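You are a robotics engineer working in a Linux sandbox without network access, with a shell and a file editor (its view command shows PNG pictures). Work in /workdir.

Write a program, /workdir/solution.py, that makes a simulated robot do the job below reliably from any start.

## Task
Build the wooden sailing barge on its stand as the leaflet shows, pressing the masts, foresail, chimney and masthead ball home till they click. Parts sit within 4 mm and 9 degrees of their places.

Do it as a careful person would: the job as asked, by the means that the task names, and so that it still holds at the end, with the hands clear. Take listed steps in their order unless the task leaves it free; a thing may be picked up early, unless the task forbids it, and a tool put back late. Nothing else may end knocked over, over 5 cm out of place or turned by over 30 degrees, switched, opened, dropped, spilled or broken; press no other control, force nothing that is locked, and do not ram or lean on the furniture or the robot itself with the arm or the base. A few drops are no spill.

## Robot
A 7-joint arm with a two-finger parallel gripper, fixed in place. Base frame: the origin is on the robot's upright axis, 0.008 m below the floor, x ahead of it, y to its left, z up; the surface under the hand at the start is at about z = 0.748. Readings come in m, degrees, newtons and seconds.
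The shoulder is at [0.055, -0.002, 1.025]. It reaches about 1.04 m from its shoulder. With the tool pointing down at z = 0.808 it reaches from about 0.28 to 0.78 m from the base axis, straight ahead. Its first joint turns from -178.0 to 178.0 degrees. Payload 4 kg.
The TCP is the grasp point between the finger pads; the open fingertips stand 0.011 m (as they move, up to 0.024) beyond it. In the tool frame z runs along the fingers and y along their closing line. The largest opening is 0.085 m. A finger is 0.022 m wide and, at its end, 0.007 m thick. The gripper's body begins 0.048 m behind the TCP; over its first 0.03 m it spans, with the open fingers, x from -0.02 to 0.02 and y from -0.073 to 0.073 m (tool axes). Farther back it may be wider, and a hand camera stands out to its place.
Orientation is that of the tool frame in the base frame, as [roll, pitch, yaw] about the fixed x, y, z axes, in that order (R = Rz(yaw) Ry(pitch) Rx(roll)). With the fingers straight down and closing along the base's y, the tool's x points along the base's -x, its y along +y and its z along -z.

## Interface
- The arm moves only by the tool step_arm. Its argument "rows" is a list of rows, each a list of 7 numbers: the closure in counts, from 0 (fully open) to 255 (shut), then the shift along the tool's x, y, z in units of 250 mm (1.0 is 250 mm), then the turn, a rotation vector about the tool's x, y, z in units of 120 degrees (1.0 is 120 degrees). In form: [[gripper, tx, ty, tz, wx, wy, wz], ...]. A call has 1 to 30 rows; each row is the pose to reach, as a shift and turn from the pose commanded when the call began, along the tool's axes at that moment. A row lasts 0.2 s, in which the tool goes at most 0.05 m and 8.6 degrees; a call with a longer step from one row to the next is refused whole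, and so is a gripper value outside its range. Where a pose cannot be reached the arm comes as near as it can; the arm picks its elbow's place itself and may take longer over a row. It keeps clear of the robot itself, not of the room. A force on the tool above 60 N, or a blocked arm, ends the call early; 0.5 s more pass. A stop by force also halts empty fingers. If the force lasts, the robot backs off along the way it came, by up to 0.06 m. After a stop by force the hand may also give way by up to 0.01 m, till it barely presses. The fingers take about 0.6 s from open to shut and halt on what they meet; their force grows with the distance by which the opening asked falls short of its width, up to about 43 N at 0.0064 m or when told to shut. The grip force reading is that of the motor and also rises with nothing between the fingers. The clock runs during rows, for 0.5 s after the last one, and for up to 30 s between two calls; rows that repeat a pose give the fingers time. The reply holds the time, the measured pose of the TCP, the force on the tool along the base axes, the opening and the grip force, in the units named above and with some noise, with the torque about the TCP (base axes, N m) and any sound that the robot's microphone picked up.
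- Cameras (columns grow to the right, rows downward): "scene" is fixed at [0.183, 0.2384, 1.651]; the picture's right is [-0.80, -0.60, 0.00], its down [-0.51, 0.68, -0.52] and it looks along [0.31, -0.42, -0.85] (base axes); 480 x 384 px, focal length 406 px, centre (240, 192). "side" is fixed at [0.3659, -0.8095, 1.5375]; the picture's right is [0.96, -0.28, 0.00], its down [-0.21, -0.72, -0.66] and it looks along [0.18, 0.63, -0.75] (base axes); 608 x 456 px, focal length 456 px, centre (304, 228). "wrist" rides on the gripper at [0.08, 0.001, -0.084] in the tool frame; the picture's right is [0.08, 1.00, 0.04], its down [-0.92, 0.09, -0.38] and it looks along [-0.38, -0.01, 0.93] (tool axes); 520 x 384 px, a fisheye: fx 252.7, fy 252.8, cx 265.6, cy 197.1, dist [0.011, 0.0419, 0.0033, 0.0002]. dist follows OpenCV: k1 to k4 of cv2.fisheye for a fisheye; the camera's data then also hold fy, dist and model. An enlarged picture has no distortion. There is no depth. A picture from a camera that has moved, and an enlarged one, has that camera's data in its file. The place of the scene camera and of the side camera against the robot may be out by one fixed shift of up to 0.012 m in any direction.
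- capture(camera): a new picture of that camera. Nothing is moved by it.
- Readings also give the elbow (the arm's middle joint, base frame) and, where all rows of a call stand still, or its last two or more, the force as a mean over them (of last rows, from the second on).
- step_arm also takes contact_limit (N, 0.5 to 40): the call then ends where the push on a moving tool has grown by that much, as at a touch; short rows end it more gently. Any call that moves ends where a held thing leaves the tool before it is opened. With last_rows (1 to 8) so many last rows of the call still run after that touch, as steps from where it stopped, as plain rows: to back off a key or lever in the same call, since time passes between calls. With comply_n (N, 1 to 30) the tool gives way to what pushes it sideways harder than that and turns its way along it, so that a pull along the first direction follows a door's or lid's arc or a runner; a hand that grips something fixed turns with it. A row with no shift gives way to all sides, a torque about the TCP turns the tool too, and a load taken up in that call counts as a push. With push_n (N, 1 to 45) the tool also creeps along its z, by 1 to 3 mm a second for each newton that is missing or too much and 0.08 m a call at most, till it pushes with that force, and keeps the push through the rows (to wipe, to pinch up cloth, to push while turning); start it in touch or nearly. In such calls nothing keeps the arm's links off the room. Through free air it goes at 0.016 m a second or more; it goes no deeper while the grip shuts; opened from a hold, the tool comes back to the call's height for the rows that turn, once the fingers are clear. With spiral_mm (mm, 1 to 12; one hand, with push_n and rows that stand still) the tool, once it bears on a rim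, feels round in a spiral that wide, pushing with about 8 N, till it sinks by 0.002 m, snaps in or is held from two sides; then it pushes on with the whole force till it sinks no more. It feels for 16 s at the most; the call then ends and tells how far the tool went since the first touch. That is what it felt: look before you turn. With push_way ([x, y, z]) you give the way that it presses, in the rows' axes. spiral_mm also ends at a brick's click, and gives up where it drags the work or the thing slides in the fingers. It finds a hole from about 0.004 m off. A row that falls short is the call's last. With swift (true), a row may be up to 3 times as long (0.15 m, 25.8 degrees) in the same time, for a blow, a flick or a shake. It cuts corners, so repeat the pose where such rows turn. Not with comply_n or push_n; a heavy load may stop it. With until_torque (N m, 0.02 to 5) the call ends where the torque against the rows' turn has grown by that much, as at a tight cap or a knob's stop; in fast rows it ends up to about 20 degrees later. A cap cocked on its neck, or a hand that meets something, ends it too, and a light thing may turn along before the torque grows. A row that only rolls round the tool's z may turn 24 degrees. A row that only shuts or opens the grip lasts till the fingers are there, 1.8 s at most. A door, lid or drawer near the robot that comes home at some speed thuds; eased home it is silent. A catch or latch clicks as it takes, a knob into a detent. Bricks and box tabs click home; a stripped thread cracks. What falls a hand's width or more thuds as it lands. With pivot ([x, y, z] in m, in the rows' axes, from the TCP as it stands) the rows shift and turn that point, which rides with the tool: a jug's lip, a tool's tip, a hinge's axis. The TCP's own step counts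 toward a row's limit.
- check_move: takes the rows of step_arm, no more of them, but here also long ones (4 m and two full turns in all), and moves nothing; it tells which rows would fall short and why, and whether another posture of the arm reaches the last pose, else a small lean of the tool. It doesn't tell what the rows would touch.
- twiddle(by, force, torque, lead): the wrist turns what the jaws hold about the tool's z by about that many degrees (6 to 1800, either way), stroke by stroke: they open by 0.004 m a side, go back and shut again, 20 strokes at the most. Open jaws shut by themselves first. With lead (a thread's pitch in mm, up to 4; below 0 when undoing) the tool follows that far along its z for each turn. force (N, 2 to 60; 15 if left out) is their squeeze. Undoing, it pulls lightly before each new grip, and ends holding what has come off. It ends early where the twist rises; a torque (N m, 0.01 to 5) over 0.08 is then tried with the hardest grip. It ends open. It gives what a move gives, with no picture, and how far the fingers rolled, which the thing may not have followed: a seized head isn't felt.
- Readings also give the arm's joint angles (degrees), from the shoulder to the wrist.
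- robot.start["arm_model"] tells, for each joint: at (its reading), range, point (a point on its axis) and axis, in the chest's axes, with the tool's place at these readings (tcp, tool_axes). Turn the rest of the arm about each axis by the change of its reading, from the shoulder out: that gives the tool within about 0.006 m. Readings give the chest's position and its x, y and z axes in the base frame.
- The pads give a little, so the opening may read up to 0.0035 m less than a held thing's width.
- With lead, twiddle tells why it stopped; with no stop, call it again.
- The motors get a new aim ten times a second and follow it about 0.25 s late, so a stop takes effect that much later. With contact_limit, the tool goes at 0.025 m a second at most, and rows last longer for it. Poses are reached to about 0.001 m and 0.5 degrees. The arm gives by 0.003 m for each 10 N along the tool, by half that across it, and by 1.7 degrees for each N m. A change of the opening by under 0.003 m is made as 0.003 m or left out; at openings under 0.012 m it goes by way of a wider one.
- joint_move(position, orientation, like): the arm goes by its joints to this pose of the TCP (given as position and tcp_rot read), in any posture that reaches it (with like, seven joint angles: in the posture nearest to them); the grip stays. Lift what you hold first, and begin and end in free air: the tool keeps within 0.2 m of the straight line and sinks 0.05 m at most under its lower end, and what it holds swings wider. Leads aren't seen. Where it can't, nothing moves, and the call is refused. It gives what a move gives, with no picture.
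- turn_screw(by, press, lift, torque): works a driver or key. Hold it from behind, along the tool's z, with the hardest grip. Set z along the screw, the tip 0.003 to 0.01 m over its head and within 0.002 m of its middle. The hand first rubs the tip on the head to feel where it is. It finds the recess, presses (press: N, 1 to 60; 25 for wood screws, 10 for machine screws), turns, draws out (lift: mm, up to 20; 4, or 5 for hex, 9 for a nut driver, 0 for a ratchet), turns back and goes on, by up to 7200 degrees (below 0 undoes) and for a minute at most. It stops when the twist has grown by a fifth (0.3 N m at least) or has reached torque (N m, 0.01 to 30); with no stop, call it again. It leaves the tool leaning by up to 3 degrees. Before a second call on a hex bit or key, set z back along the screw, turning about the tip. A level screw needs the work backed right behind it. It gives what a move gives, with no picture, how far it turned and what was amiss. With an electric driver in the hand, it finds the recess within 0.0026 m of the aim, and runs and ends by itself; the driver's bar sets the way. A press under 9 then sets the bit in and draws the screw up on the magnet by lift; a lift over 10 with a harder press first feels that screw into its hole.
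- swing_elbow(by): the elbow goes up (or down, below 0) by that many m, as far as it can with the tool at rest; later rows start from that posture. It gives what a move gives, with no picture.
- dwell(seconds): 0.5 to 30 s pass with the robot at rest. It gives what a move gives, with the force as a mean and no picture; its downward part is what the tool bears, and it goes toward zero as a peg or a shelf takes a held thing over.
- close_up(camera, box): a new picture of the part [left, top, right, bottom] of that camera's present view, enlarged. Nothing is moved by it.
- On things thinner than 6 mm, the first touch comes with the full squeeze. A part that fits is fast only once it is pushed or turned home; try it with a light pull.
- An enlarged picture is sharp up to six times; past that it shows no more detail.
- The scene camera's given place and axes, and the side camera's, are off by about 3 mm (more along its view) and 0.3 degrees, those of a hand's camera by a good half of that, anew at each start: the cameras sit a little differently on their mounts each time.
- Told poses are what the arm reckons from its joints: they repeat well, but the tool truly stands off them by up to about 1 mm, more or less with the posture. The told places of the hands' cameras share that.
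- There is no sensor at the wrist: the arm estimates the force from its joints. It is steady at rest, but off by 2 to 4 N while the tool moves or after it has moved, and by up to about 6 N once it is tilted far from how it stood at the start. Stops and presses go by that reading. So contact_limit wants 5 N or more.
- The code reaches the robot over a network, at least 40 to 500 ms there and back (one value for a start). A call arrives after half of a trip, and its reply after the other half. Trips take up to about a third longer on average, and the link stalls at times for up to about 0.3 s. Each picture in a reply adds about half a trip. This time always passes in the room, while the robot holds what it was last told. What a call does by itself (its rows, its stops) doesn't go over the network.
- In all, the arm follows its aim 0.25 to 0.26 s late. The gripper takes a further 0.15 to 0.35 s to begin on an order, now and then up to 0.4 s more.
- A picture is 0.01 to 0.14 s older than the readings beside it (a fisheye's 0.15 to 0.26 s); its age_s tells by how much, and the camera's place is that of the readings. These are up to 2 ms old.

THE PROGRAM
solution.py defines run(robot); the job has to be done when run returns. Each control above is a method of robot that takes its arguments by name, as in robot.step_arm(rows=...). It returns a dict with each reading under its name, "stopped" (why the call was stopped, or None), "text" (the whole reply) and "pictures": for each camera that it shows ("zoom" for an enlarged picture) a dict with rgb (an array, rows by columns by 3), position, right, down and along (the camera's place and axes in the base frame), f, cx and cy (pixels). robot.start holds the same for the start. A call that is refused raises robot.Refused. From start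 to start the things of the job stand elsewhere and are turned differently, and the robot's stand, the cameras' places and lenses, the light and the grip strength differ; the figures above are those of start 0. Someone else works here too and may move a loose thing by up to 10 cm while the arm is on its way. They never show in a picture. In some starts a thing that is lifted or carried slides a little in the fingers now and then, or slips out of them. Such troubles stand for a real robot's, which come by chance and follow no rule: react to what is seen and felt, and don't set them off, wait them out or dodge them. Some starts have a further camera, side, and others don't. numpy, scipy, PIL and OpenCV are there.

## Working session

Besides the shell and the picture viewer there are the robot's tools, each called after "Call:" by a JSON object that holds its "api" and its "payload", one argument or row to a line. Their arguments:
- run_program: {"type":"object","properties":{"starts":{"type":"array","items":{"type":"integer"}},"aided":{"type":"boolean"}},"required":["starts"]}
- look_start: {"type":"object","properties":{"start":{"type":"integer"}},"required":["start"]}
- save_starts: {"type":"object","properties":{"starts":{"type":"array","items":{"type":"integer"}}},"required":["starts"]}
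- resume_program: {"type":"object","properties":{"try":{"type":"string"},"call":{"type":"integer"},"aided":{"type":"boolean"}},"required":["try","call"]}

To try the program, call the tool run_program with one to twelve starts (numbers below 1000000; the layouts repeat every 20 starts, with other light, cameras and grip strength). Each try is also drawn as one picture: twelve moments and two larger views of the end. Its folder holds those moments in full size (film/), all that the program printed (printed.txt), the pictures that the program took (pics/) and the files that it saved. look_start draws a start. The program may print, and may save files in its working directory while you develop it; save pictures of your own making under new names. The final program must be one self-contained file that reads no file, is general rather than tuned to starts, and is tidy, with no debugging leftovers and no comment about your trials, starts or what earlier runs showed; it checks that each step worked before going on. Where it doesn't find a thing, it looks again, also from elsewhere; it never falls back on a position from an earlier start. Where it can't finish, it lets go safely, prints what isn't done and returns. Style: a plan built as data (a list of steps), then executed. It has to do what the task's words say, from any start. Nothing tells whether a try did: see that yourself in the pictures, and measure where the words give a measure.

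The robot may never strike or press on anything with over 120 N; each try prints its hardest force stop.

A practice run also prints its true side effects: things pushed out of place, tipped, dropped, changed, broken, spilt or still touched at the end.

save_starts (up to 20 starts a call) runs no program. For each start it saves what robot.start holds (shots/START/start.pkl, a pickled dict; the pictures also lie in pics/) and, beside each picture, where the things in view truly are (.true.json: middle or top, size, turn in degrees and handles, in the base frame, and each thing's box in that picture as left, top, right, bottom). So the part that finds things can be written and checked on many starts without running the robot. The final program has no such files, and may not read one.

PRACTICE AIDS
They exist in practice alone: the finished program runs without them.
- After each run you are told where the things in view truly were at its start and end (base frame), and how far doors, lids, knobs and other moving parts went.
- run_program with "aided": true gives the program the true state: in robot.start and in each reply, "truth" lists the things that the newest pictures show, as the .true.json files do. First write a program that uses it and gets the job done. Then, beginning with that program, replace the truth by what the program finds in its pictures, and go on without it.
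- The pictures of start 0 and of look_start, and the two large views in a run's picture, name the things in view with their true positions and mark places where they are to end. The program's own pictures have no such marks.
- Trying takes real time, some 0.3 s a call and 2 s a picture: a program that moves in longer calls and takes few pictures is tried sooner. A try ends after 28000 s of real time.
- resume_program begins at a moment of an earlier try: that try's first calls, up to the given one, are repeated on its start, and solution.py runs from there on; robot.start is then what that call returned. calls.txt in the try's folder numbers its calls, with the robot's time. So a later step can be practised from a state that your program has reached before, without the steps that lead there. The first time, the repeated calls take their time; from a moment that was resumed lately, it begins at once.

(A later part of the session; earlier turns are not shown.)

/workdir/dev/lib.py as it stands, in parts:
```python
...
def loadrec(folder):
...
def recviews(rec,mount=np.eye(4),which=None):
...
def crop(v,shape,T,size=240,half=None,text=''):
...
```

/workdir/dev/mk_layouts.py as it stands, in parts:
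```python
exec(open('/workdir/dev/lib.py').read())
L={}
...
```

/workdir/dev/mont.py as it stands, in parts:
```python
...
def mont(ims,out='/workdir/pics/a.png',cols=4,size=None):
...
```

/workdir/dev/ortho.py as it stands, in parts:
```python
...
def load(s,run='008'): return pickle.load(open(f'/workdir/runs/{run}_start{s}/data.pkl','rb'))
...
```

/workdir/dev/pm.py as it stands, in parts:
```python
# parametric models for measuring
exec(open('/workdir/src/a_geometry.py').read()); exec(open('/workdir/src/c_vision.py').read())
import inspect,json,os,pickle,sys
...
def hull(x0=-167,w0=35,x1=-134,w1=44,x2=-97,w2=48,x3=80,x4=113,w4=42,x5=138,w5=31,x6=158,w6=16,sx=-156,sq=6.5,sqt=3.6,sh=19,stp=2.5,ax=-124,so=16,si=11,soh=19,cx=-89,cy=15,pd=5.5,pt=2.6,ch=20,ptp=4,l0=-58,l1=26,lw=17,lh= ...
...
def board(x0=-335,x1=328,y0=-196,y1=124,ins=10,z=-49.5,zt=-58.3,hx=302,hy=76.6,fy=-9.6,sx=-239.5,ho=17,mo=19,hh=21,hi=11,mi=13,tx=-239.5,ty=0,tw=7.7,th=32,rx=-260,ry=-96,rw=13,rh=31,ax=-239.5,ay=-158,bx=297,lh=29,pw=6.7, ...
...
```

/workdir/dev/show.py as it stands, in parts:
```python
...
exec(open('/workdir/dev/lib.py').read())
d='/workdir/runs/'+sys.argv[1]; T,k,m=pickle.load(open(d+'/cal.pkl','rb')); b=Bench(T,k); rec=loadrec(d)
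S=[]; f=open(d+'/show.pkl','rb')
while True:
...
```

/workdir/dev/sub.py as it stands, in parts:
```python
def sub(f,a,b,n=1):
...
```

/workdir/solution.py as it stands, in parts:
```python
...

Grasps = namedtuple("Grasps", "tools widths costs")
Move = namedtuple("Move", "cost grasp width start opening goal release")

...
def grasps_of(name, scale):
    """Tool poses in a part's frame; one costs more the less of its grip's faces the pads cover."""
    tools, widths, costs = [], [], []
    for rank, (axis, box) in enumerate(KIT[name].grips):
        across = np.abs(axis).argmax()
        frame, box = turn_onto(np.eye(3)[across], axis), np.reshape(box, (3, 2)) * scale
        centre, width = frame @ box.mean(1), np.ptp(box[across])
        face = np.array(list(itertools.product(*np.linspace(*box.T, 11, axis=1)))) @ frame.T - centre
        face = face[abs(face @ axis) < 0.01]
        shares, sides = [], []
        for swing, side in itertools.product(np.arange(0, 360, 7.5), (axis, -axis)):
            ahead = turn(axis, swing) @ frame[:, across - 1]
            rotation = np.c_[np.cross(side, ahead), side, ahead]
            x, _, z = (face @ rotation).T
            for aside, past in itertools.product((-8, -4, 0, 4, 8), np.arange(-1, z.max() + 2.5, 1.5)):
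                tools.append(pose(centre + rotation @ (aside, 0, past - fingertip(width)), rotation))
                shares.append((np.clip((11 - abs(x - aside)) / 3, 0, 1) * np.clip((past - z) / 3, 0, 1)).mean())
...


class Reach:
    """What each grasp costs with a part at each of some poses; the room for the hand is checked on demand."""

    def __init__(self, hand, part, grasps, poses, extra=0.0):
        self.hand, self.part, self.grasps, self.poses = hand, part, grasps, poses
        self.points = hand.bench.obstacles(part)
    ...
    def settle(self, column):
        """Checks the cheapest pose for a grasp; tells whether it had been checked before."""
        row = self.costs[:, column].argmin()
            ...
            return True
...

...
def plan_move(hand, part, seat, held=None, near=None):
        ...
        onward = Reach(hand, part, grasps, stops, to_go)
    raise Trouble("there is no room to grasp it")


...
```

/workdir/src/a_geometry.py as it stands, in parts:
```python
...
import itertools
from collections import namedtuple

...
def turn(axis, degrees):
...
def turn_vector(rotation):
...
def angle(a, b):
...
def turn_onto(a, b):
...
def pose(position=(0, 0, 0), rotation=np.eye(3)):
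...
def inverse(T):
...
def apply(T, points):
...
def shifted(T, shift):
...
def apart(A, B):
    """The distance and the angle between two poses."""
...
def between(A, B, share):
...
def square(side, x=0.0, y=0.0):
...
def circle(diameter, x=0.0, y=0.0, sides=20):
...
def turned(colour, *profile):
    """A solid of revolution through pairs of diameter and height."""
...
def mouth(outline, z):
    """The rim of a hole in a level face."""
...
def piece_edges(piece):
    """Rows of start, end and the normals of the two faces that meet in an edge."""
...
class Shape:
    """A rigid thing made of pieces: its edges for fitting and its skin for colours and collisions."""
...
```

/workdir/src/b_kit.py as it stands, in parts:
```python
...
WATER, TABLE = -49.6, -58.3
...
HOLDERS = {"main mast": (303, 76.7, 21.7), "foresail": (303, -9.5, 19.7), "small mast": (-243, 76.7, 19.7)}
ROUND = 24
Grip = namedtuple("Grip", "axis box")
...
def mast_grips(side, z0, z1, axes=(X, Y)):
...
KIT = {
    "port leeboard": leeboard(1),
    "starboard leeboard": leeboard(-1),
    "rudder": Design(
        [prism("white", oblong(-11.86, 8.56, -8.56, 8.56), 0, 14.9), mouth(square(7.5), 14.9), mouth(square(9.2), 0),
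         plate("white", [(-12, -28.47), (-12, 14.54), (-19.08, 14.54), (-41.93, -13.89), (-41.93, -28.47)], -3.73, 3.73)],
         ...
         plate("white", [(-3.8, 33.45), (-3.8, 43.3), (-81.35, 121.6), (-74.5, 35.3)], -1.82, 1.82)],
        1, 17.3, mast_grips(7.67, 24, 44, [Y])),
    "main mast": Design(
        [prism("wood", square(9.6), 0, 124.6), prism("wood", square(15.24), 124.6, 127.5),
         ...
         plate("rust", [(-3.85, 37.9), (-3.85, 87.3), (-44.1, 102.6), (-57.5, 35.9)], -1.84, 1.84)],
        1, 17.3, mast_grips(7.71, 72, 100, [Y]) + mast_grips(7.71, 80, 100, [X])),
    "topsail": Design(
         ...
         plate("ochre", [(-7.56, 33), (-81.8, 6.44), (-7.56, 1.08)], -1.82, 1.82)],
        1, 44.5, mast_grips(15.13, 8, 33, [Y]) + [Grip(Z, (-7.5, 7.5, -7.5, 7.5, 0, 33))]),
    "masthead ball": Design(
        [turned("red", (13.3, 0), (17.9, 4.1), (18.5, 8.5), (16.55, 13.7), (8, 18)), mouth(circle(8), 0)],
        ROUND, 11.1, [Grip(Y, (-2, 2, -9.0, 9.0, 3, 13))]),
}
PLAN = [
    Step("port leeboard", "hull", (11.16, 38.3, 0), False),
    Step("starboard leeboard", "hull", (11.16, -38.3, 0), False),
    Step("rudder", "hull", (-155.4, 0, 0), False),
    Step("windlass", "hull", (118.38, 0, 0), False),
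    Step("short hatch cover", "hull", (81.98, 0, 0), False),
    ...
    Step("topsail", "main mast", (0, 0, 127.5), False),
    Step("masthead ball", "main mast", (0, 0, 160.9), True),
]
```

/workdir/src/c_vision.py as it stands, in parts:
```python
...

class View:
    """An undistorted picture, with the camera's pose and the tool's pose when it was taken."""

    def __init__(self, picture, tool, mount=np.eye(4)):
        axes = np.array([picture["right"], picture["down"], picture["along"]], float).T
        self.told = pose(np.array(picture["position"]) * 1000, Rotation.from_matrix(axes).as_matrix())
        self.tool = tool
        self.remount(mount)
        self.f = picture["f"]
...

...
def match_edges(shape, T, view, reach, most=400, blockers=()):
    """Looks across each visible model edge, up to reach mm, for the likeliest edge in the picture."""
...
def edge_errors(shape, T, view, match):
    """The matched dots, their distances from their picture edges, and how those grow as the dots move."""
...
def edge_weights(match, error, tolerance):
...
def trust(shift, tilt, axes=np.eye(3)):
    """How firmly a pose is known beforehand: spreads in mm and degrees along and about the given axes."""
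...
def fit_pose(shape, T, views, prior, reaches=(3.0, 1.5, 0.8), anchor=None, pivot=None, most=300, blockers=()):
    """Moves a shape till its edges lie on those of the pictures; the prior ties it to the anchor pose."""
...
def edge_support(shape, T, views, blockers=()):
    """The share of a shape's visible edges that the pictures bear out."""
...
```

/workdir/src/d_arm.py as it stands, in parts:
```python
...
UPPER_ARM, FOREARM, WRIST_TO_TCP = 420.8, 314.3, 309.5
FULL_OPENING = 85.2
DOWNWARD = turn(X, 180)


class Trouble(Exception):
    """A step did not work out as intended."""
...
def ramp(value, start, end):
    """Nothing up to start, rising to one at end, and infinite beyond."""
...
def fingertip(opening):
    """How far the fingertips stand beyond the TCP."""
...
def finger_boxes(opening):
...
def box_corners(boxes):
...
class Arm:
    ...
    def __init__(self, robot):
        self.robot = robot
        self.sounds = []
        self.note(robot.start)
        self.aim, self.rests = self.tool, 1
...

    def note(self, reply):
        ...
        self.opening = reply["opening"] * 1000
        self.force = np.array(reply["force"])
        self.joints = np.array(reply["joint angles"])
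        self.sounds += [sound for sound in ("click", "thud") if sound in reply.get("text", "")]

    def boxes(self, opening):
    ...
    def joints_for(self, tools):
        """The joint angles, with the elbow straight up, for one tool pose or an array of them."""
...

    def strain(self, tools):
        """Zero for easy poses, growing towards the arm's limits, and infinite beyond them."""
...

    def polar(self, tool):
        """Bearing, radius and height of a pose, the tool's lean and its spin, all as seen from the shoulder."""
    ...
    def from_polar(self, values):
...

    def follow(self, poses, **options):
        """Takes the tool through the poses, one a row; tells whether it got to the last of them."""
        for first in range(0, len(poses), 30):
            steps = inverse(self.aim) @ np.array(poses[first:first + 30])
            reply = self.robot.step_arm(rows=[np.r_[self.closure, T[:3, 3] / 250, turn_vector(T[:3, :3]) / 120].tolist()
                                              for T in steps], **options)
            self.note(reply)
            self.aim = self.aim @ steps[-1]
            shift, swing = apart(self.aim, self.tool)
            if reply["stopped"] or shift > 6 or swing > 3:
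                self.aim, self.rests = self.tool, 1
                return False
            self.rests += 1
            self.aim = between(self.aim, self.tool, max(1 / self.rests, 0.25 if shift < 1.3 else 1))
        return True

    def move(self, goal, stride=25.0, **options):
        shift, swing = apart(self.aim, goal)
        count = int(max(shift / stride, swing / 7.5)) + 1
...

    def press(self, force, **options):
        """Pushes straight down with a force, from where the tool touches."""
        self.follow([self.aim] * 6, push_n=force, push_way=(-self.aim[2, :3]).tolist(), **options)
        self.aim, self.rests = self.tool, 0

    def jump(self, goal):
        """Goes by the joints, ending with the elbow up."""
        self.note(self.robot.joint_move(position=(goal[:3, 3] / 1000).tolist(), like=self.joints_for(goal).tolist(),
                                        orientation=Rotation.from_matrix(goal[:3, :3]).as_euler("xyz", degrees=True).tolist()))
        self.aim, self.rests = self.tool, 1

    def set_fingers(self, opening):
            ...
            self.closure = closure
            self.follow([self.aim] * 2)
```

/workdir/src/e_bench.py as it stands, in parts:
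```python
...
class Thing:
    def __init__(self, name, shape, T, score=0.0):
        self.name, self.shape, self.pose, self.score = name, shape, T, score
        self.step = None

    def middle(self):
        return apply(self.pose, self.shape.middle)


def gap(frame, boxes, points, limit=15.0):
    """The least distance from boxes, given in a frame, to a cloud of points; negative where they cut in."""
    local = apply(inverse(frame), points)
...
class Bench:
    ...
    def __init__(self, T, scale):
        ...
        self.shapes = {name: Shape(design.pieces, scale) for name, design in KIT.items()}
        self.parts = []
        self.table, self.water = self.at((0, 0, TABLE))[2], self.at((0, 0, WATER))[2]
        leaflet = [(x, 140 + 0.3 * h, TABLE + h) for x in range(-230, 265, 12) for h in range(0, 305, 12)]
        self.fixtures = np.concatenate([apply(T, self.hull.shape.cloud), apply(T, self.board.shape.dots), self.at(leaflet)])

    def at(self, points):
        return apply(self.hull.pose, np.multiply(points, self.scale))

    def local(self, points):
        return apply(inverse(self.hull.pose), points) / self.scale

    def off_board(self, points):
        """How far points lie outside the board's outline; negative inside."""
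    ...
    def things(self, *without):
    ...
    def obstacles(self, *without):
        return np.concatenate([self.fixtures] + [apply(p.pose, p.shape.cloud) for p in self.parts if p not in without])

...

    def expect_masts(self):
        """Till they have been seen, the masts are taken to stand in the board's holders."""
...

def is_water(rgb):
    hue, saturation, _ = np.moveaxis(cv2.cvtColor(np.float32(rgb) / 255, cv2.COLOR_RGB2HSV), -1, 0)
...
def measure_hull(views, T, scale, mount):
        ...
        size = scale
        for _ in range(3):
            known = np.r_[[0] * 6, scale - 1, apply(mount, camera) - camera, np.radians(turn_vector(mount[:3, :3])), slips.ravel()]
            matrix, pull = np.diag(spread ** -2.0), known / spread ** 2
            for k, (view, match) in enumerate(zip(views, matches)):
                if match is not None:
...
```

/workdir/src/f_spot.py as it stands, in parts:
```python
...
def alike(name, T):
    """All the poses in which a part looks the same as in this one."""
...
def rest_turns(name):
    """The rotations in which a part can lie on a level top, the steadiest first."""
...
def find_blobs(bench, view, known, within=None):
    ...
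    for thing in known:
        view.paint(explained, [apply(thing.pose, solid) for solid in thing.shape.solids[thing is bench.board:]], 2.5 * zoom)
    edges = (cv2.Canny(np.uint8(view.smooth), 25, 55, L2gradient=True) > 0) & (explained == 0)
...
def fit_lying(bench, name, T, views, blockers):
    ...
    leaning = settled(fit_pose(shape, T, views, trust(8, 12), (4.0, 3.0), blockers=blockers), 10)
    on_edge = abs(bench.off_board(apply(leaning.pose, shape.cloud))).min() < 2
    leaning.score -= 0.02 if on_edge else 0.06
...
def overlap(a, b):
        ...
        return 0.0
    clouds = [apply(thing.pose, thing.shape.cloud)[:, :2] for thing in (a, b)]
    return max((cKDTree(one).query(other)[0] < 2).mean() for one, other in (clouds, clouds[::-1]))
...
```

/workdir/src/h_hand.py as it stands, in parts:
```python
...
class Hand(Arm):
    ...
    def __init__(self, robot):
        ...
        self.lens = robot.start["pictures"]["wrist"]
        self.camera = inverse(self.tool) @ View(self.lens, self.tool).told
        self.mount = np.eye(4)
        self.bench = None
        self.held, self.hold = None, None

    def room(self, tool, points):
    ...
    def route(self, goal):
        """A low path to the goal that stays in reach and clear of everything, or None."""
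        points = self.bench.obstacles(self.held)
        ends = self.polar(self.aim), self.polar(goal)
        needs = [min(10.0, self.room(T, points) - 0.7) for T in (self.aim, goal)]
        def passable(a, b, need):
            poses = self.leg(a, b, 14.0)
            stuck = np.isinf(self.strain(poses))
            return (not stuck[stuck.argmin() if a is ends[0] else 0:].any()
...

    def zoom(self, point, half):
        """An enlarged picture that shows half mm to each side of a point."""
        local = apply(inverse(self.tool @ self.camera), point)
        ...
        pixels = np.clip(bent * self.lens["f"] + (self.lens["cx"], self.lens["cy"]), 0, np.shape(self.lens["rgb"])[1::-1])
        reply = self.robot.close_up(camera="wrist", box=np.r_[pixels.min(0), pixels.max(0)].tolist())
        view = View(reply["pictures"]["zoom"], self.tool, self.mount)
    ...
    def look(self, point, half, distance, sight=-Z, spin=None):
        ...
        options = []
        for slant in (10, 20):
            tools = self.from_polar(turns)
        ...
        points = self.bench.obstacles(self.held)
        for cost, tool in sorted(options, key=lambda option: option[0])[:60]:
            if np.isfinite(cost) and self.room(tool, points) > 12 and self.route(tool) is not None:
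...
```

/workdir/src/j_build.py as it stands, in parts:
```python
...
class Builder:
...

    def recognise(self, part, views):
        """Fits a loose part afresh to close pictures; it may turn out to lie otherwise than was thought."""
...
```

```bash
cd /workdir && cat > dev/fit_ball2.py <<'E'
exec(open('/workdir/dev/lib.py').read())
from scipy.optimize import minimize
def shows(d):
    S=[]; f=open(d+'/show.pkl','rb')
    while True:
        try: S.append(pickle.load(f))
        except Exception: return S
I=[]
for d in ('runs/011_start0','runs/011_start1'):
    T,k,m=pickle.load(open(d+'/cal.pkl','rb')); rec=loadrec(d)
    S=[s for s in shows(d) if s[3]=='masthead ball' and s[5]>0.7 and s[0]=='recognise' and len(s[2])==2][:3]
    V=recviews(rec,m,{n for s in S for n in s[2]}|{452})
    for s in S: I.append((k,s[4],[V[n] for n in s[2]]+([V[452]] if s[2][0]==456 else [])))
def ball(p):
    d0,d1,z1,d2,z2,r,zc=p
    return [turned('red',(d0,0),(d1,z1),(d2,z2),*[(2*r*np.cos(a),zc+r*np.sin(a)) for a in np.radians((20,38,56,74))])]
p=np.array([13.3,17.9,4.1,18.5,8.5,8.8,10.3]); p0=p.copy()
for it in range(5):
    A=np.eye(7)/1.0; g=(p-p0)/1.0; sup=[]
    for j,(k,T,vs) in enumerate(I):
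        sh=Shape(ball(p),k); T=fit_pose(sh,T,vs,trust((2,2,.3),.3),(1.5,.8)); I[j]=(k,T,vs); sup.append(edge_support(sh,T,vs))
        R=[];E=[];W=[]
        for v in vs:
            mt=match_edges(sh,T,v,1.0); pts,e,sl=edge_errors(sh,T,v,mt); J=[]
            for q in range(7):
                ed=np.concatenate([piece_edges(x._replace(rings=x.rings*k)) for x in ball(p+.01*np.eye(7)[q])])
                dots=ed[sh.edge_of,0]+sh.share*(ed[:,1]-ed[:,0])[sh.edge_of]
                J.append((((dots-sh.dots)[mt.index]@T[:3,:3].T)*sl).sum(1)/.01)
            R.append(np.c_[np.array(J).T,sl[:,:2]]);E.append(e);W.append(edge_weights(mt,e,3)*.05)
        R,E,W=map(np.concatenate,(R,E,W)); H=R.T*W@R; h=R.T@(W*E); K=H[:7,7:]@np.linalg.inv(H[7:,7:])
        A+=H[:7,:7]-K@H[7:,:7]; g+=h[:7]-K@h[7:]
    p=p-np.linalg.solve(A,g); print(p,np.round(sup,2))
print(ball(p)[0].rings[:,0,[0,2]]*(2,1))
mont([crop(v,Shape(ball(p),k),T,260) for k,T,vs in I[:3] for v in vs][:5],cols=5)
E
python3 dev/fit_ball2.py
```

```text
[13.05 18.04  3.99 18.72  8.4   8.83 10.3 ] [0.93 0.94 0.95 0.93 0.94 0.85]
[13.01 18.12  3.94 18.81  8.5   8.84 10.32] [0.95 0.96 0.97 0.98 0.98 0.89]
[12.94 18.14  3.91 18.84  8.58  8.83 10.33] [0.95 0.97 0.97 0.99 0.99 0.89]
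[12.95 18.17  3.92 18.85  8.61  8.83 10.34] [0.94 0.97 0.97 0.99 0.99 0.9 ]
[12.97 18.18  3.92 18.85  8.6   8.84 10.33] [0.94 0.97 0.96 0.99 0.99 0.88]
[[12.97  0.  ]
 [18.18  3.92]
 [18.85  8.6 ]
 [16.61 13.35]
 [13.93 15.77]
 [ 9.88 17.66]
 [ 4.87 18.83]]
```

View /workdir/pics/a.png

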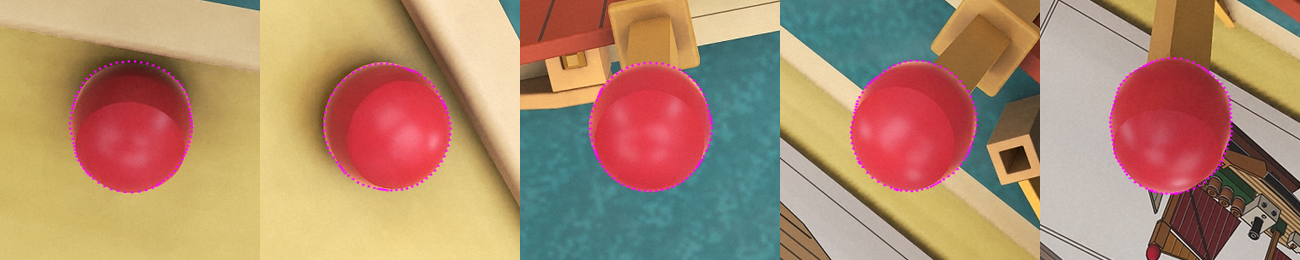

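```bash
cd /workdir && cp -r src /tmp/src_011 && python3 - <<'E'
exec(open('dev/sub.py').read())
K='src/b_kit.py'
sub(K,'''        [turned("red", (13.3, 0), (17.9, 4.1), (18.5, 8.5), (16.55, 13.7), (8, 18)), mouth(circle(8), 0)],
        ROUND, 11.1, [Grip(Y, (-2, 2, -9.0, 9.0, 3, 13))]),''','''        [turned("red", (13, 0), (18.2, 3.9), (18.8, 8.6), (16.6, 13.35), (13.9, 15.8), (9.9, 17.7), (4.9, 18.8)),
         mouth(circle(8), 0)],
        ROUND, 8.0, [Grip(Y, (-2, 2, -9.4, 9.4, 2, 12))]),''')
sub(K,'(0, 0, 160.9), True)','(0, 0, 164), True)')
sub(K,'mast_grips(7.67, 24, 44, [Y])),','''mast_grips(7.67, 24, 44, [Y])
        + [Grip(Y, (-42, -24, -1.82, 1.82, 44, 62)), Grip(Y, (-77, -59, -1.82, 1.82, 78, 96))]),''')
sub(K,'mast_grips(7.71, 80, 100, [X])','mast_grips(7.71, 88, 100, [X])')
sub(K,'''mast_grips(15.13, 8, 33, [Y]) + [Grip(Z, (-7.5, 7.5, -7.5, 7.5, 0, 33))]),''',
'''mast_grips(15.13, 8, 33, [Y]) + [Grip(X, (-7.56, 7.56, *span, 13, 33)) for span in ((2, 7.5), (-7.5, -2))]
        + [Grip(Z, (-7.5, 7.5, -7.5, 7.5, 0, 33))]),''')

A='src/d_arm.py'
sub(A,'''        self.sounds = []
''','''        self.clicked = False
''')
sub(A,'''        self.force = np.array(reply["force"])
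''','')
sub(A,'''        self.sounds += [sound for sound in ("click", "thud") if sound in reply.get("text", "")]
''','''        self.clicked |= any(sound in str(reply.get("heard")) for sound in ("snap", "click"))
''')
between(A,'    def strain(','    def polar(','''    def strain(self, tools, slack=0.0):
        """Zero for easy poses, growing towards the arm's limits, and infinite beyond; slack widens the limits."""
        _, stoop, _, bend, swivel, flex, roll = np.moveaxis(self.joints_for(tools), -1, 0)
        ranges = [(bend, 50, 20), (bend, 118, 133), (stoop + bend, 170, 190), (abs(swivel), 90, 135), (flex, 32, 14),
                  (flex, 96, 110), (abs(roll), 115, 155)]
        return 1.5 * sum(ramp(value, easy, limit + slack * np.sign(limit - easy)) for value, easy, limit in ranges)

''')
sub(A,'''FULL_OPENING = 85.2
''','''FULL_OPENING = 85.2
SLACK = 8.0
''')
between(A,'    def follow(','    def move(','''    def follow(self, poses, **options):
        """Takes the tool through the poses, one a row, and lets it settle; tells whether it got to the last."""
        poses = list(poses) + [poses[-1]] * 2
        for rows in np.array_split(poses, (len(poses) - 1) // 30 + 1):
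            steps = inverse(self.aim) @ rows
            reply = self.robot.step_arm(rows=[np.r_[self.closure, T[:3, 3] / 250, turn_vector(T[:3, :3]) / 120].tolist()
                                              for T in steps], **options)
            self.note(reply)
            self.aim = self.aim @ steps[-1]
            shift, swing = apart(self.aim, self.tool)
            if reply["stopped"] or shift > 6 or swing > 3 or "push_n" in options:
                self.aim, self.rests = self.tool, 0
                return False
            self.rests += 1
            self.aim = between(self.aim, self.tool, max(1 / self.rests, 0.25 if shift < 1.3 else 1))
        return True

''')
between(A,'    def press(','    def jump(','''    def press(self, force, **options):
        """Pushes straight down with a force, from where the tool touches."""
        self.follow([self.aim] * 8, push_n=force, push_way=(-self.aim[2, :3]).tolist(), **options)

    def raise_elbow(self):
        if abs(self.joints[2]) > 30:
            self.note(self.robot.swing_elbow(by=0.3))
            self.aim, self.rests = self.tool, 1

''')
sub(A,'self.follow([self.aim] * 2)','self.follow([self.aim])')

E_='src/e_bench.py'
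sub(E_,'''        self.parts = []
        self.table''','''        self.parts = []
        self.last_loss = self.at((0, -130, WATER))
        self.table''')
sub(E_,'np.concatenate([apply(T, self.hull.shape.cloud), apply(T, self.board.shape.dots), self.at(leaflet)])','np.concatenate([apply(T, self.board.shape.dots), self.at(leaflet)])')
sub(E_,'apply(self.hull.pose, np.multiply','apply(self.board.pose, np.multiply')
sub(E_,'apply(inverse(self.hull.pose), points)','apply(inverse(self.board.pose), points)')
sub(E_,'''        return np.concatenate([self.fixtures] + [apply(p.pose, p.shape.cloud) for p in self.parts if p not in without])''',
'''        return np.concatenate([self.fixtures] + [thing.cloud() for thing in self.things(self.board, *without)])''')
sub(E_,'''        return apply(self.pose, self.shape.middle)
''','''        return apply(self.pose, self.shape.middle)

    def cloud(self):
        return apply(self.pose, self.shape.cloud)
''')
between(E_,'    def expect_masts','def is_water','''    def holder(self, name):
        return self.board.pose @ pose(np.r_[HOLDERS[name][:2], WATER] * self.scale)

    def expect_masts(self):
        """Till they have been seen, the masts are taken to stand in the board's holders."""
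        self.parts += [Thing(name, self.shapes[name], self.holder(name)) for name in HOLDERS]

    def loose(self, name):
        return [part for part in self.parts if part.name == name and not part.seated]

    def missing(self):
        return list((Counter(step.part for step in PLAN) - Counter(part.name for part in self.parts)).elements())

    def forget(self, part):
        self.parts.remove(part)
        self.last_loss = np.r_[part.middle()[:2], self.water]

    def boat(self):
        return [self.hull] + [part for part in self.parts if part.seated]

    def host(self, step):
        return next((thing for thing in self.boat() if thing.name == step.host), None)

    def seat(self, step):
        """Where a step's part belongs: on its host, or where that host is going to be."""
        host = self.host(step)
        base = host.pose if host else self.seat(next(earlier for earlier in PLAN if earlier.part == step.host))
        return base @ pose(np.multiply(step.place, self.scale))


''')
sub(E_,'        self.step = None\n','        self.seated = False\n')
sub('src/a_geometry.py','from collections import namedtuple','from collections import Counter, namedtuple')
sub('src/f_spot.py','clouds = [apply(thing.pose, thing.shape.cloud)[:, :2] for thing in (a, b)]','clouds = [a.cloud()[:, :2], b.cloud()[:, :2]]')
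sub('src/f_spot.py','abs(bench.off_board(apply(leaning.pose, shape.cloud))).min()','abs(bench.off_board(leaning.cloud())).min()')

H='src/h_hand.py'
sub(H,'''        self.held, self.hold = None, None
''','''        self.held, self.hold, self.width = None, None, 0.0

    def follow(self, poses, **options):
        """Also keeps track of the held part, and notices when it is gone."""
        arrived, part = super().follow(poses, **options), self.held
        if part:
            part.pose = self.tool @ self.hold
            if self.opening < min(3.0, 0.35 * self.width):
                self.held = None
                self.bench.forget(part)
                raise Trouble("it slipped out of the fingers")
        return arrived

    def pinch(self):
        """The point between the fingers' ends."""
        return apply(self.tool, (0, 0, fingertip(self.width) - 6))
''')
sub(H,'np.isinf(self.strain(poses))','np.isinf(self.strain(poses, SLACK + 2))')
sub(H,'''        for _ in range(3):
            path = self.route(goal)
''','''        for _ in range(3):
            self.raise_elbow()
            path = self.route(goal)
''')
between(H,'''        reply = self.robot.close_up''','        view.paint','''        picture = self.robot.close_up(camera="wrist", box=np.r_[pixels.min(0), pixels.max(0)].tolist())["pictures"]["zoom"]
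        before, self.tool = self.tool, camera_pose(picture) @ inverse(self.camera)
        if apart(before, self.tool)[0] > 0.6 and patience:
            return self.zoom(point, half, patience - 1)
        view = View(picture, self.tool, self.mount)
''')
sub(H,'def zoom(self, point, half):\n        """An enlarged picture that shows half mm to each side of a point."""','def zoom(self, point, half, patience=3):\n        """An enlarged picture that shows half mm to each side of a point, taken with the arm at rest."""')
sub(H,'View(self.lens, self.tool).told','camera_pose(self.lens)')
between(H,'        for slant in (10, 20):','        points = self.bench.obstacles(self.held)\n        for cost','''        for slant, farther in itertools.product((-5, 10, 20), (0, 70, 160)):
            tools = self.from_polar(turns)
            ray = turn(Y, -slant) @ Z
            tools[:, :3, 3] = point - tools[:, :3, :3] @ (self.camera[:3, 3] + (distance + farther) * ray)
            costs = self.strain(tools) + angle(tools[:, :3, :3] @ ray, sight) / 15 + abs(turns[:, 5] - spin) / 90
            options += zip(costs + farther / 50 + (slant < 0), tools)
''')
sub(H,'sorted(options, key=lambda option: option[0])[:60]:','sorted(options, key=lambda option: option[0])[:600]:')
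C='src/c_vision.py'
sub(C,'''        axes = np.array([picture["right"], picture["down"], picture["along"]], float).T
        self.told = pose(np.array(picture["position"]) * 1000, Rotation.from_matrix(axes).as_matrix())
        self.tool = tool
''','''        self.told, self.tool = camera_pose(picture), tool
''')
sub(C,'''class View:''','''def camera_pose(picture):
    axes = np.array([picture["right"], picture["down"], picture["along"]], float).T
    return pose(np.array(picture["position"]) * 1000, Rotation.from_matrix(axes).as_matrix())


class View:''')
E
cat > src/g_grasp.py <<'E'
# ---------------------------------------------------------------- choosing grasps

STANDOFF, LIFT, HOVER = 45.0, 32.0, 6.0
REGRASP_COST = 2.5

Grasps = namedtuple("Grasps", "tools widths costs")
Move = namedtuple("Move", "cost grasp width start opening goal release")


@functools.lru_cache(maxsize=None)
def grasps_of(name, scale):
    """Tool poses in a part's frame; one costs more the less of its grip's faces the pads cover."""
    tools, widths, costs = [], [], []
    for rank, (axis, box) in enumerate(KIT[name].grips):
        across = np.abs(axis).argmax()
        frame, box = turn_onto(np.eye(3)[across], axis), np.reshape(box, (3, 2)) * scale
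        centre, width = frame @ box.mean(1), np.ptp(box[across])
        face = np.array(list(itertools.product(*np.linspace(*box.T, 11, axis=1)))) @ frame.T - centre
        face = face[abs(face @ axis) < 0.01]
        shares, sides = [], []
        for swing, side in itertools.product(np.arange(0, 360, 7.5), (axis, -axis)):
            ahead = turn(axis, swing) @ frame[:, across - 1]
            rotation = np.c_[np.cross(side, ahead), side, ahead]
            x, _, z = (face @ rotation).T
            for aside, past in itertools.product(np.linspace(-10, 10, 7), np.arange(-2.5, z.max() + 2.5, 1.5)):
                tools.append(pose(centre + rotation @ (aside, 0, past - fingertip(width)), rotation))
                shares.append((np.clip((11 - abs(x - aside)) / 3, 0, 1) * np.clip((past - z) / 3, 0, 1)).mean())
                sides.append(aside)
        area = np.array(shares) * np.ptp(box, axis=1).prod() / width
        widths += [width] * len(area)
        costs += list(3.5 * ramp(area / min(area.max(), 140), 1, 0.2) + 0.4 * (1 - area / min(area.max(), 240)).clip(0)
                      + np.square(sides) / 200 + 0.2 * rank + 1.5 * (width < 5))
    usable = np.isfinite(costs)
    return Grasps(np.array(tools)[usable], np.array(widths)[usable], np.array(costs)[usable])


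def pushes_of(shape):
    """Tool poses in a part's frame with the shut fingertips just over the top of its post."""
    post = shape.corners[np.hypot(*shape.corners[:, :2].T) < 9]
    tools, costs = [], []
    for yaw, lean, ahead in itertools.product(range(0, 360, 15), range(-30, 31, 10), (0, 4, 8)):
        rotation = turn(Z, yaw) @ turn(Y, lean) @ DOWNWARD
        height = (((post - ahead * X) @ rotation[:, 2]).min() - 2.5) / rotation[2, 2]
        tools.append(pose((ahead, 0, height) - fingertip(0) * rotation[:, 2], rotation))
        costs.append(ahead / 4 + abs(lean) / 20)
    return Grasps(np.array(tools), np.zeros(len(tools)), np.array(costs))


class Reach:
    """What each grasp costs with a part at each of some poses; the room for the hand is checked on demand.

    Without grasps, that of the held part is meant; it gets the slack that was kept in reserve when it was chosen.
    """

    def __init__(self, hand, part, poses, grasps=None, extra=0.0):
        self.hand, self.part, self.poses = hand, part, poses
        self.grasps = grasps or Grasps(inverse(hand.hold)[None], np.array([hand.width]), np.zeros(1))
        self.slack = 0.0 if grasps else SLACK
        self.points = hand.bench.obstacles(part)
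        self.tools = poses[:, None] @ self.grasps.tools
        slant = angle(self.tools[..., :3, 2], -Z)
        self.costs = np.where(slant > 100, np.inf, (slant / 55) ** 2) + np.reshape(extra, (-1, 1))
        for width in np.unique(self.grasps.widths):
            columns, corners = self.grasps.widths == width, box_corners(hand.boxes(width)).reshape(-1, 3)
            corners = corners[ConvexHull(corners).vertices]
            lowest = (self.tools[:, columns, 2, :3] @ corners.T).min(-1) + self.tools[:, columns, 2, 3]
            self.costs[:, columns] += np.where(lowest < hand.bench.table - self.slack, np.inf, 0)
        open_ = np.isfinite(self.costs)
        self.costs[open_] += hand.strain(self.tools[open_], self.slack)
        self.openings = {}

    def settle(self, column):
        """Checks the cheapest pose for a grasp; tells whether it had been checked before."""
        row = self.costs[:, column].argmin()
        if (row, column) in self.openings:
            return True
        hand, bench, own = self.hand, self.hand.bench, self.part.shape.cloud
        tool, grasp, width = self.tools[row, column], self.grasps.tools[column], self.grasps.widths[column]
        sweep, spare = np.array([(0, 0), (0, 0), (-STANDOFF, 0)]), self.slack / 4
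        if gap(grasp, hand.boxes(width + 4) + sweep, own) + spare < 1.1:
            self.costs[:, column] = np.inf
            return False
        passing = [tool, tool @ pose((0, 0, -STANDOFF)), shifted(tool, (KIT[self.part.name].lead + 3 * HOVER) * Z)]
        strains = hand.strain(np.array(passing), self.slack)
        options = [(np.inf, 0.0)]
        shut = bench.room(tool, finger_boxes(width), self.points) if np.isfinite(strains).all() else -np.inf
        for play in (6.0, 3.0) if shut + spare >= 1 else ():
            boxes = hand.boxes(width + 2 * play) + sweep
            room = min(shut, bench.room(tool, boxes, self.points), 2 * gap(grasp, boxes, own))
            options.append((2 * ramp(room + spare, 3.5, 1.0) + (6 - play) / 10, width + 2 * play))
            if room >= min(shut, 3.5):
                break
        cost, self.openings[row, column] = min(options)
        self.costs[row, column] += cost + (strains.max() - strains[0]) / 2
        return False

    def choice(self, column):
        row = self.costs[:, column].argmin()
        return self.poses[row], self.openings[row, column]


def cheapest(ends, limit=np.inf):
    """The cheapest move with one grasp that suits both of its ends, or None if none is under the limit."""
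    grasps = ends[0].grasps
    total = grasps.costs + sum(end.costs.min(0) for end in ends)
    while total.min() < limit:
        k = total.argmin()
        if all(end.settle(k) for end in ends[::-1]):
            return Move(total[k], grasps.tools[k], grasps.widths[k], *ends[0].choice(k), *ends[-1].choice(k))
        total[k] = grasps.costs[k] + sum(end.costs[:, k].min() for end in ends)
    return None


def stopovers(hand, part):
    """Poses in which a part can be put down: a mast in its holder, the others on a free spot near the arm."""
    bench = hand.bench
    if part.name in HOLDERS:
        return bench.holder(part.name)[None]
    spots = bench.at(list(itertools.product(range(-280, 281, 14), range(-330, -90, 14), [WATER])))
    free = np.minimum(cKDTree(bench.obstacles(part)[:, :2]).query(spots[:, :2])[0], part.shape.radius + 45)
    merit = (free - abs(np.linalg.norm((spots - hand.shoulder)[:, :2], axis=1) - 490) / 8
             - np.linalg.norm(spots - part.middle(), axis=1) / 25 + 8 * (bench.off_board(spots) < 0))
    spot = spots[merit.argmax()]
    poses = []
    for rest, yaw in itertools.product(rest_turns(part.name), range(0, 360, 30)):
        rotation = turn(Z, yaw) @ rest
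        T = pose(spot - rotation @ part.shape.middle, rotation)
        poses.append(shifted(T, -bench.height(apply(T, part.shape.corners)).min() * Z))
    return np.array(poses)


def plan_move(hand, part, seat, near=None, wait=False):
    """The next move towards a seat, and whether it ends there rather than at a stopover for a new grasp.

    Grasps like the tool pose near are preferred. A part that has to wait goes to a stopover in any case.
    """
    grasps = grasps_of(part.name, hand.bench.scale)
    first, start = (None, []) if hand.held else (grasps, [Reach(hand, part, alike(part.name, part.pose), grasps)])
    if near is not None:
        start[0].costs += np.minimum(sum(angle(start[0].tools[..., :3, k], near[:3, k]) for k in (0, 2)) / 80, 0.6)
    direct = None if wait else cheapest(start + [Reach(hand, part, alike(part.name, seat), first)])
    if direct and direct.cost < REGRASP_COST + 2:
        return direct, True
    stops = stopovers(hand, part)
    takes = [Reach(hand, part, alike(part.name, T), grasps) for T in stops]
    onward, to_go = Reach(hand, part, alike(part.name, seat), grasps), np.full(len(stops), np.inf)
    stops = np.concatenate([again.poses for again in takes])
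    for _ in range(3):
        for k, again in enumerate(takes):
            move = cheapest([again, onward], min(onward.costs.min() + 10, to_go[k]))
            to_go[k] = min(to_go[k], move.cost + REGRASP_COST if move else np.inf)
        extra = np.repeat(to_go, KIT[part.name].turns)
        move = cheapest(start + [Reach(hand, part, stops, first, extra)], direct.cost if direct else np.inf)
        if move or direct:
            return move or direct, not move
        onward = Reach(hand, part, stops, grasps, extra)
    raise Trouble("there is no room to grasp it")


E
python3 - <<'E'
exec(open('/workdir/dev/lib.py').read())
for n in KIT:
    t=time.time(); g=grasps_of(n,1.0); print(n,len(g.costs),len(rest_turns(n)),[r[2].round(1).tolist() for r in rest_turns(n)],'%.1f'%(time.time()-t))
E
```

```text
port leeboard 21338 6 [[0.0, -1.0, 0.0], [0.3, 0.0, -1.0], [0.3, 1.0, -0.0], [-0.4, 0.0, 0.9], [0.0, 0.8, 0.6], [-1.0, 0.0, 0.0]] 0.4
starboard leeboard 21338 6 [[0.0, 1.0, 0.0], [0.3, 0.0, -1.0], [0.3, -1.0, -0.0], [-0.4, 0.0, 0.9], [0.0, -0.8, 0.6], [-1.0, 0.0, 0.0]] 0.4
rudder 20066 6 [[-0.8, 0.0, 0.6], [0.8, 0.0, -0.6], [0.0, 0.0, -1.0], [0.0, 0.0, 1.0], [0.0, -1.0, 0.2], [0.0, 1.0, 0.2]] 0.4
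windlass 14514 4 [[1.0, 0.0, 0.0], [0.0, 1.0, 0.0], [0.0, 0.0, 1.0], [0.0, 0.0, -1.0]] 0.3
short hatch cover 20528 8 [[0.0, 0.0, 1.0], [0.6, 0.0, -0.8], [1.0, 0.0, 0.0], [0.0, 1.0, 0.0], [-0.0, 0.6, -0.8], [0.0, 0.0, -1.0], [0.3, 0.3, -0.9], [0.3, -0.3, -0.9]] 0.4
long hatch cover 17784 5 [[0.0, 0.0, 1.0], [0.0, 0.6, -0.8], [1.0, 0.0, 0.0], [0.0, 1.0, 0.0], [0.0, 0.0, -1.0]] 0.3
deck cabin 23492 6 [[0.0, 0.0, 1.0], [1.0, 0.0, 0.0], [0.0, 1.0, 0.0], [0.5, 0.0, -0.9], [-0.0, 0.4, -0.9], [0.0, 0.0, -1.0]] 0.4
barrel 3732 3 [[0.0, 0.0, 1.0], [0.0, 0.0, -1.0], [0.9, -0.5, -0.0]] 0.2
lifebuoy 2356 1 [[0.0, 0.0, 1.0]] 0.1
chimney 3544 3 [[0.0, 0.0, -1.0], [0.0, 0.0, 1.0], [0.7, 0.7, 0.1]] 0.1
foresail 21088 5 [[0.0, -1.0, 0.0], [0.0, 1.0, 0.0], [-0.7, 0.0, -0.7], [0.4, 0.0, 0.9], [1.0, 0.0, 0.1]] 0.4
main mast 22312 6 [[0.0, -1.0, 0.0], [0.0, 1.0, 0.0], [-1.0, 0.0, 0.0], [0.4, 0.0, 0.9], [1.0, 0.0, -0.3], [0.5, 0.0, -0.9]] 0.4
small mast 11212 6 [[0.0, 1.0, 0.0], [0.0, -1.0, 0.0], [-1.0, 0.0, 0.0], [-0.1, 0.0, -1.0], [0.6, 0.0, 0.8], [1.0, 0.0, -0.2]] 0.2
topsail 25412 5 [[-1.0, 0.0, 0.0], [0.3, 0.0, -0.9], [0.1, 0.0, 1.0], [0.1, 1.0, 0.0], [0.1, -1.0, 0.0]] 0.5
masthead ball 3108 6 [[0.0, 0.0, 1.0], [0.0, 0.0, -1.0], [0.7, 0.7, -0.2], [0.8, 0.1, 0.5], [0.3, 0.3, -0.9], [0.7, 0.1, -0.7]] 0.2
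```

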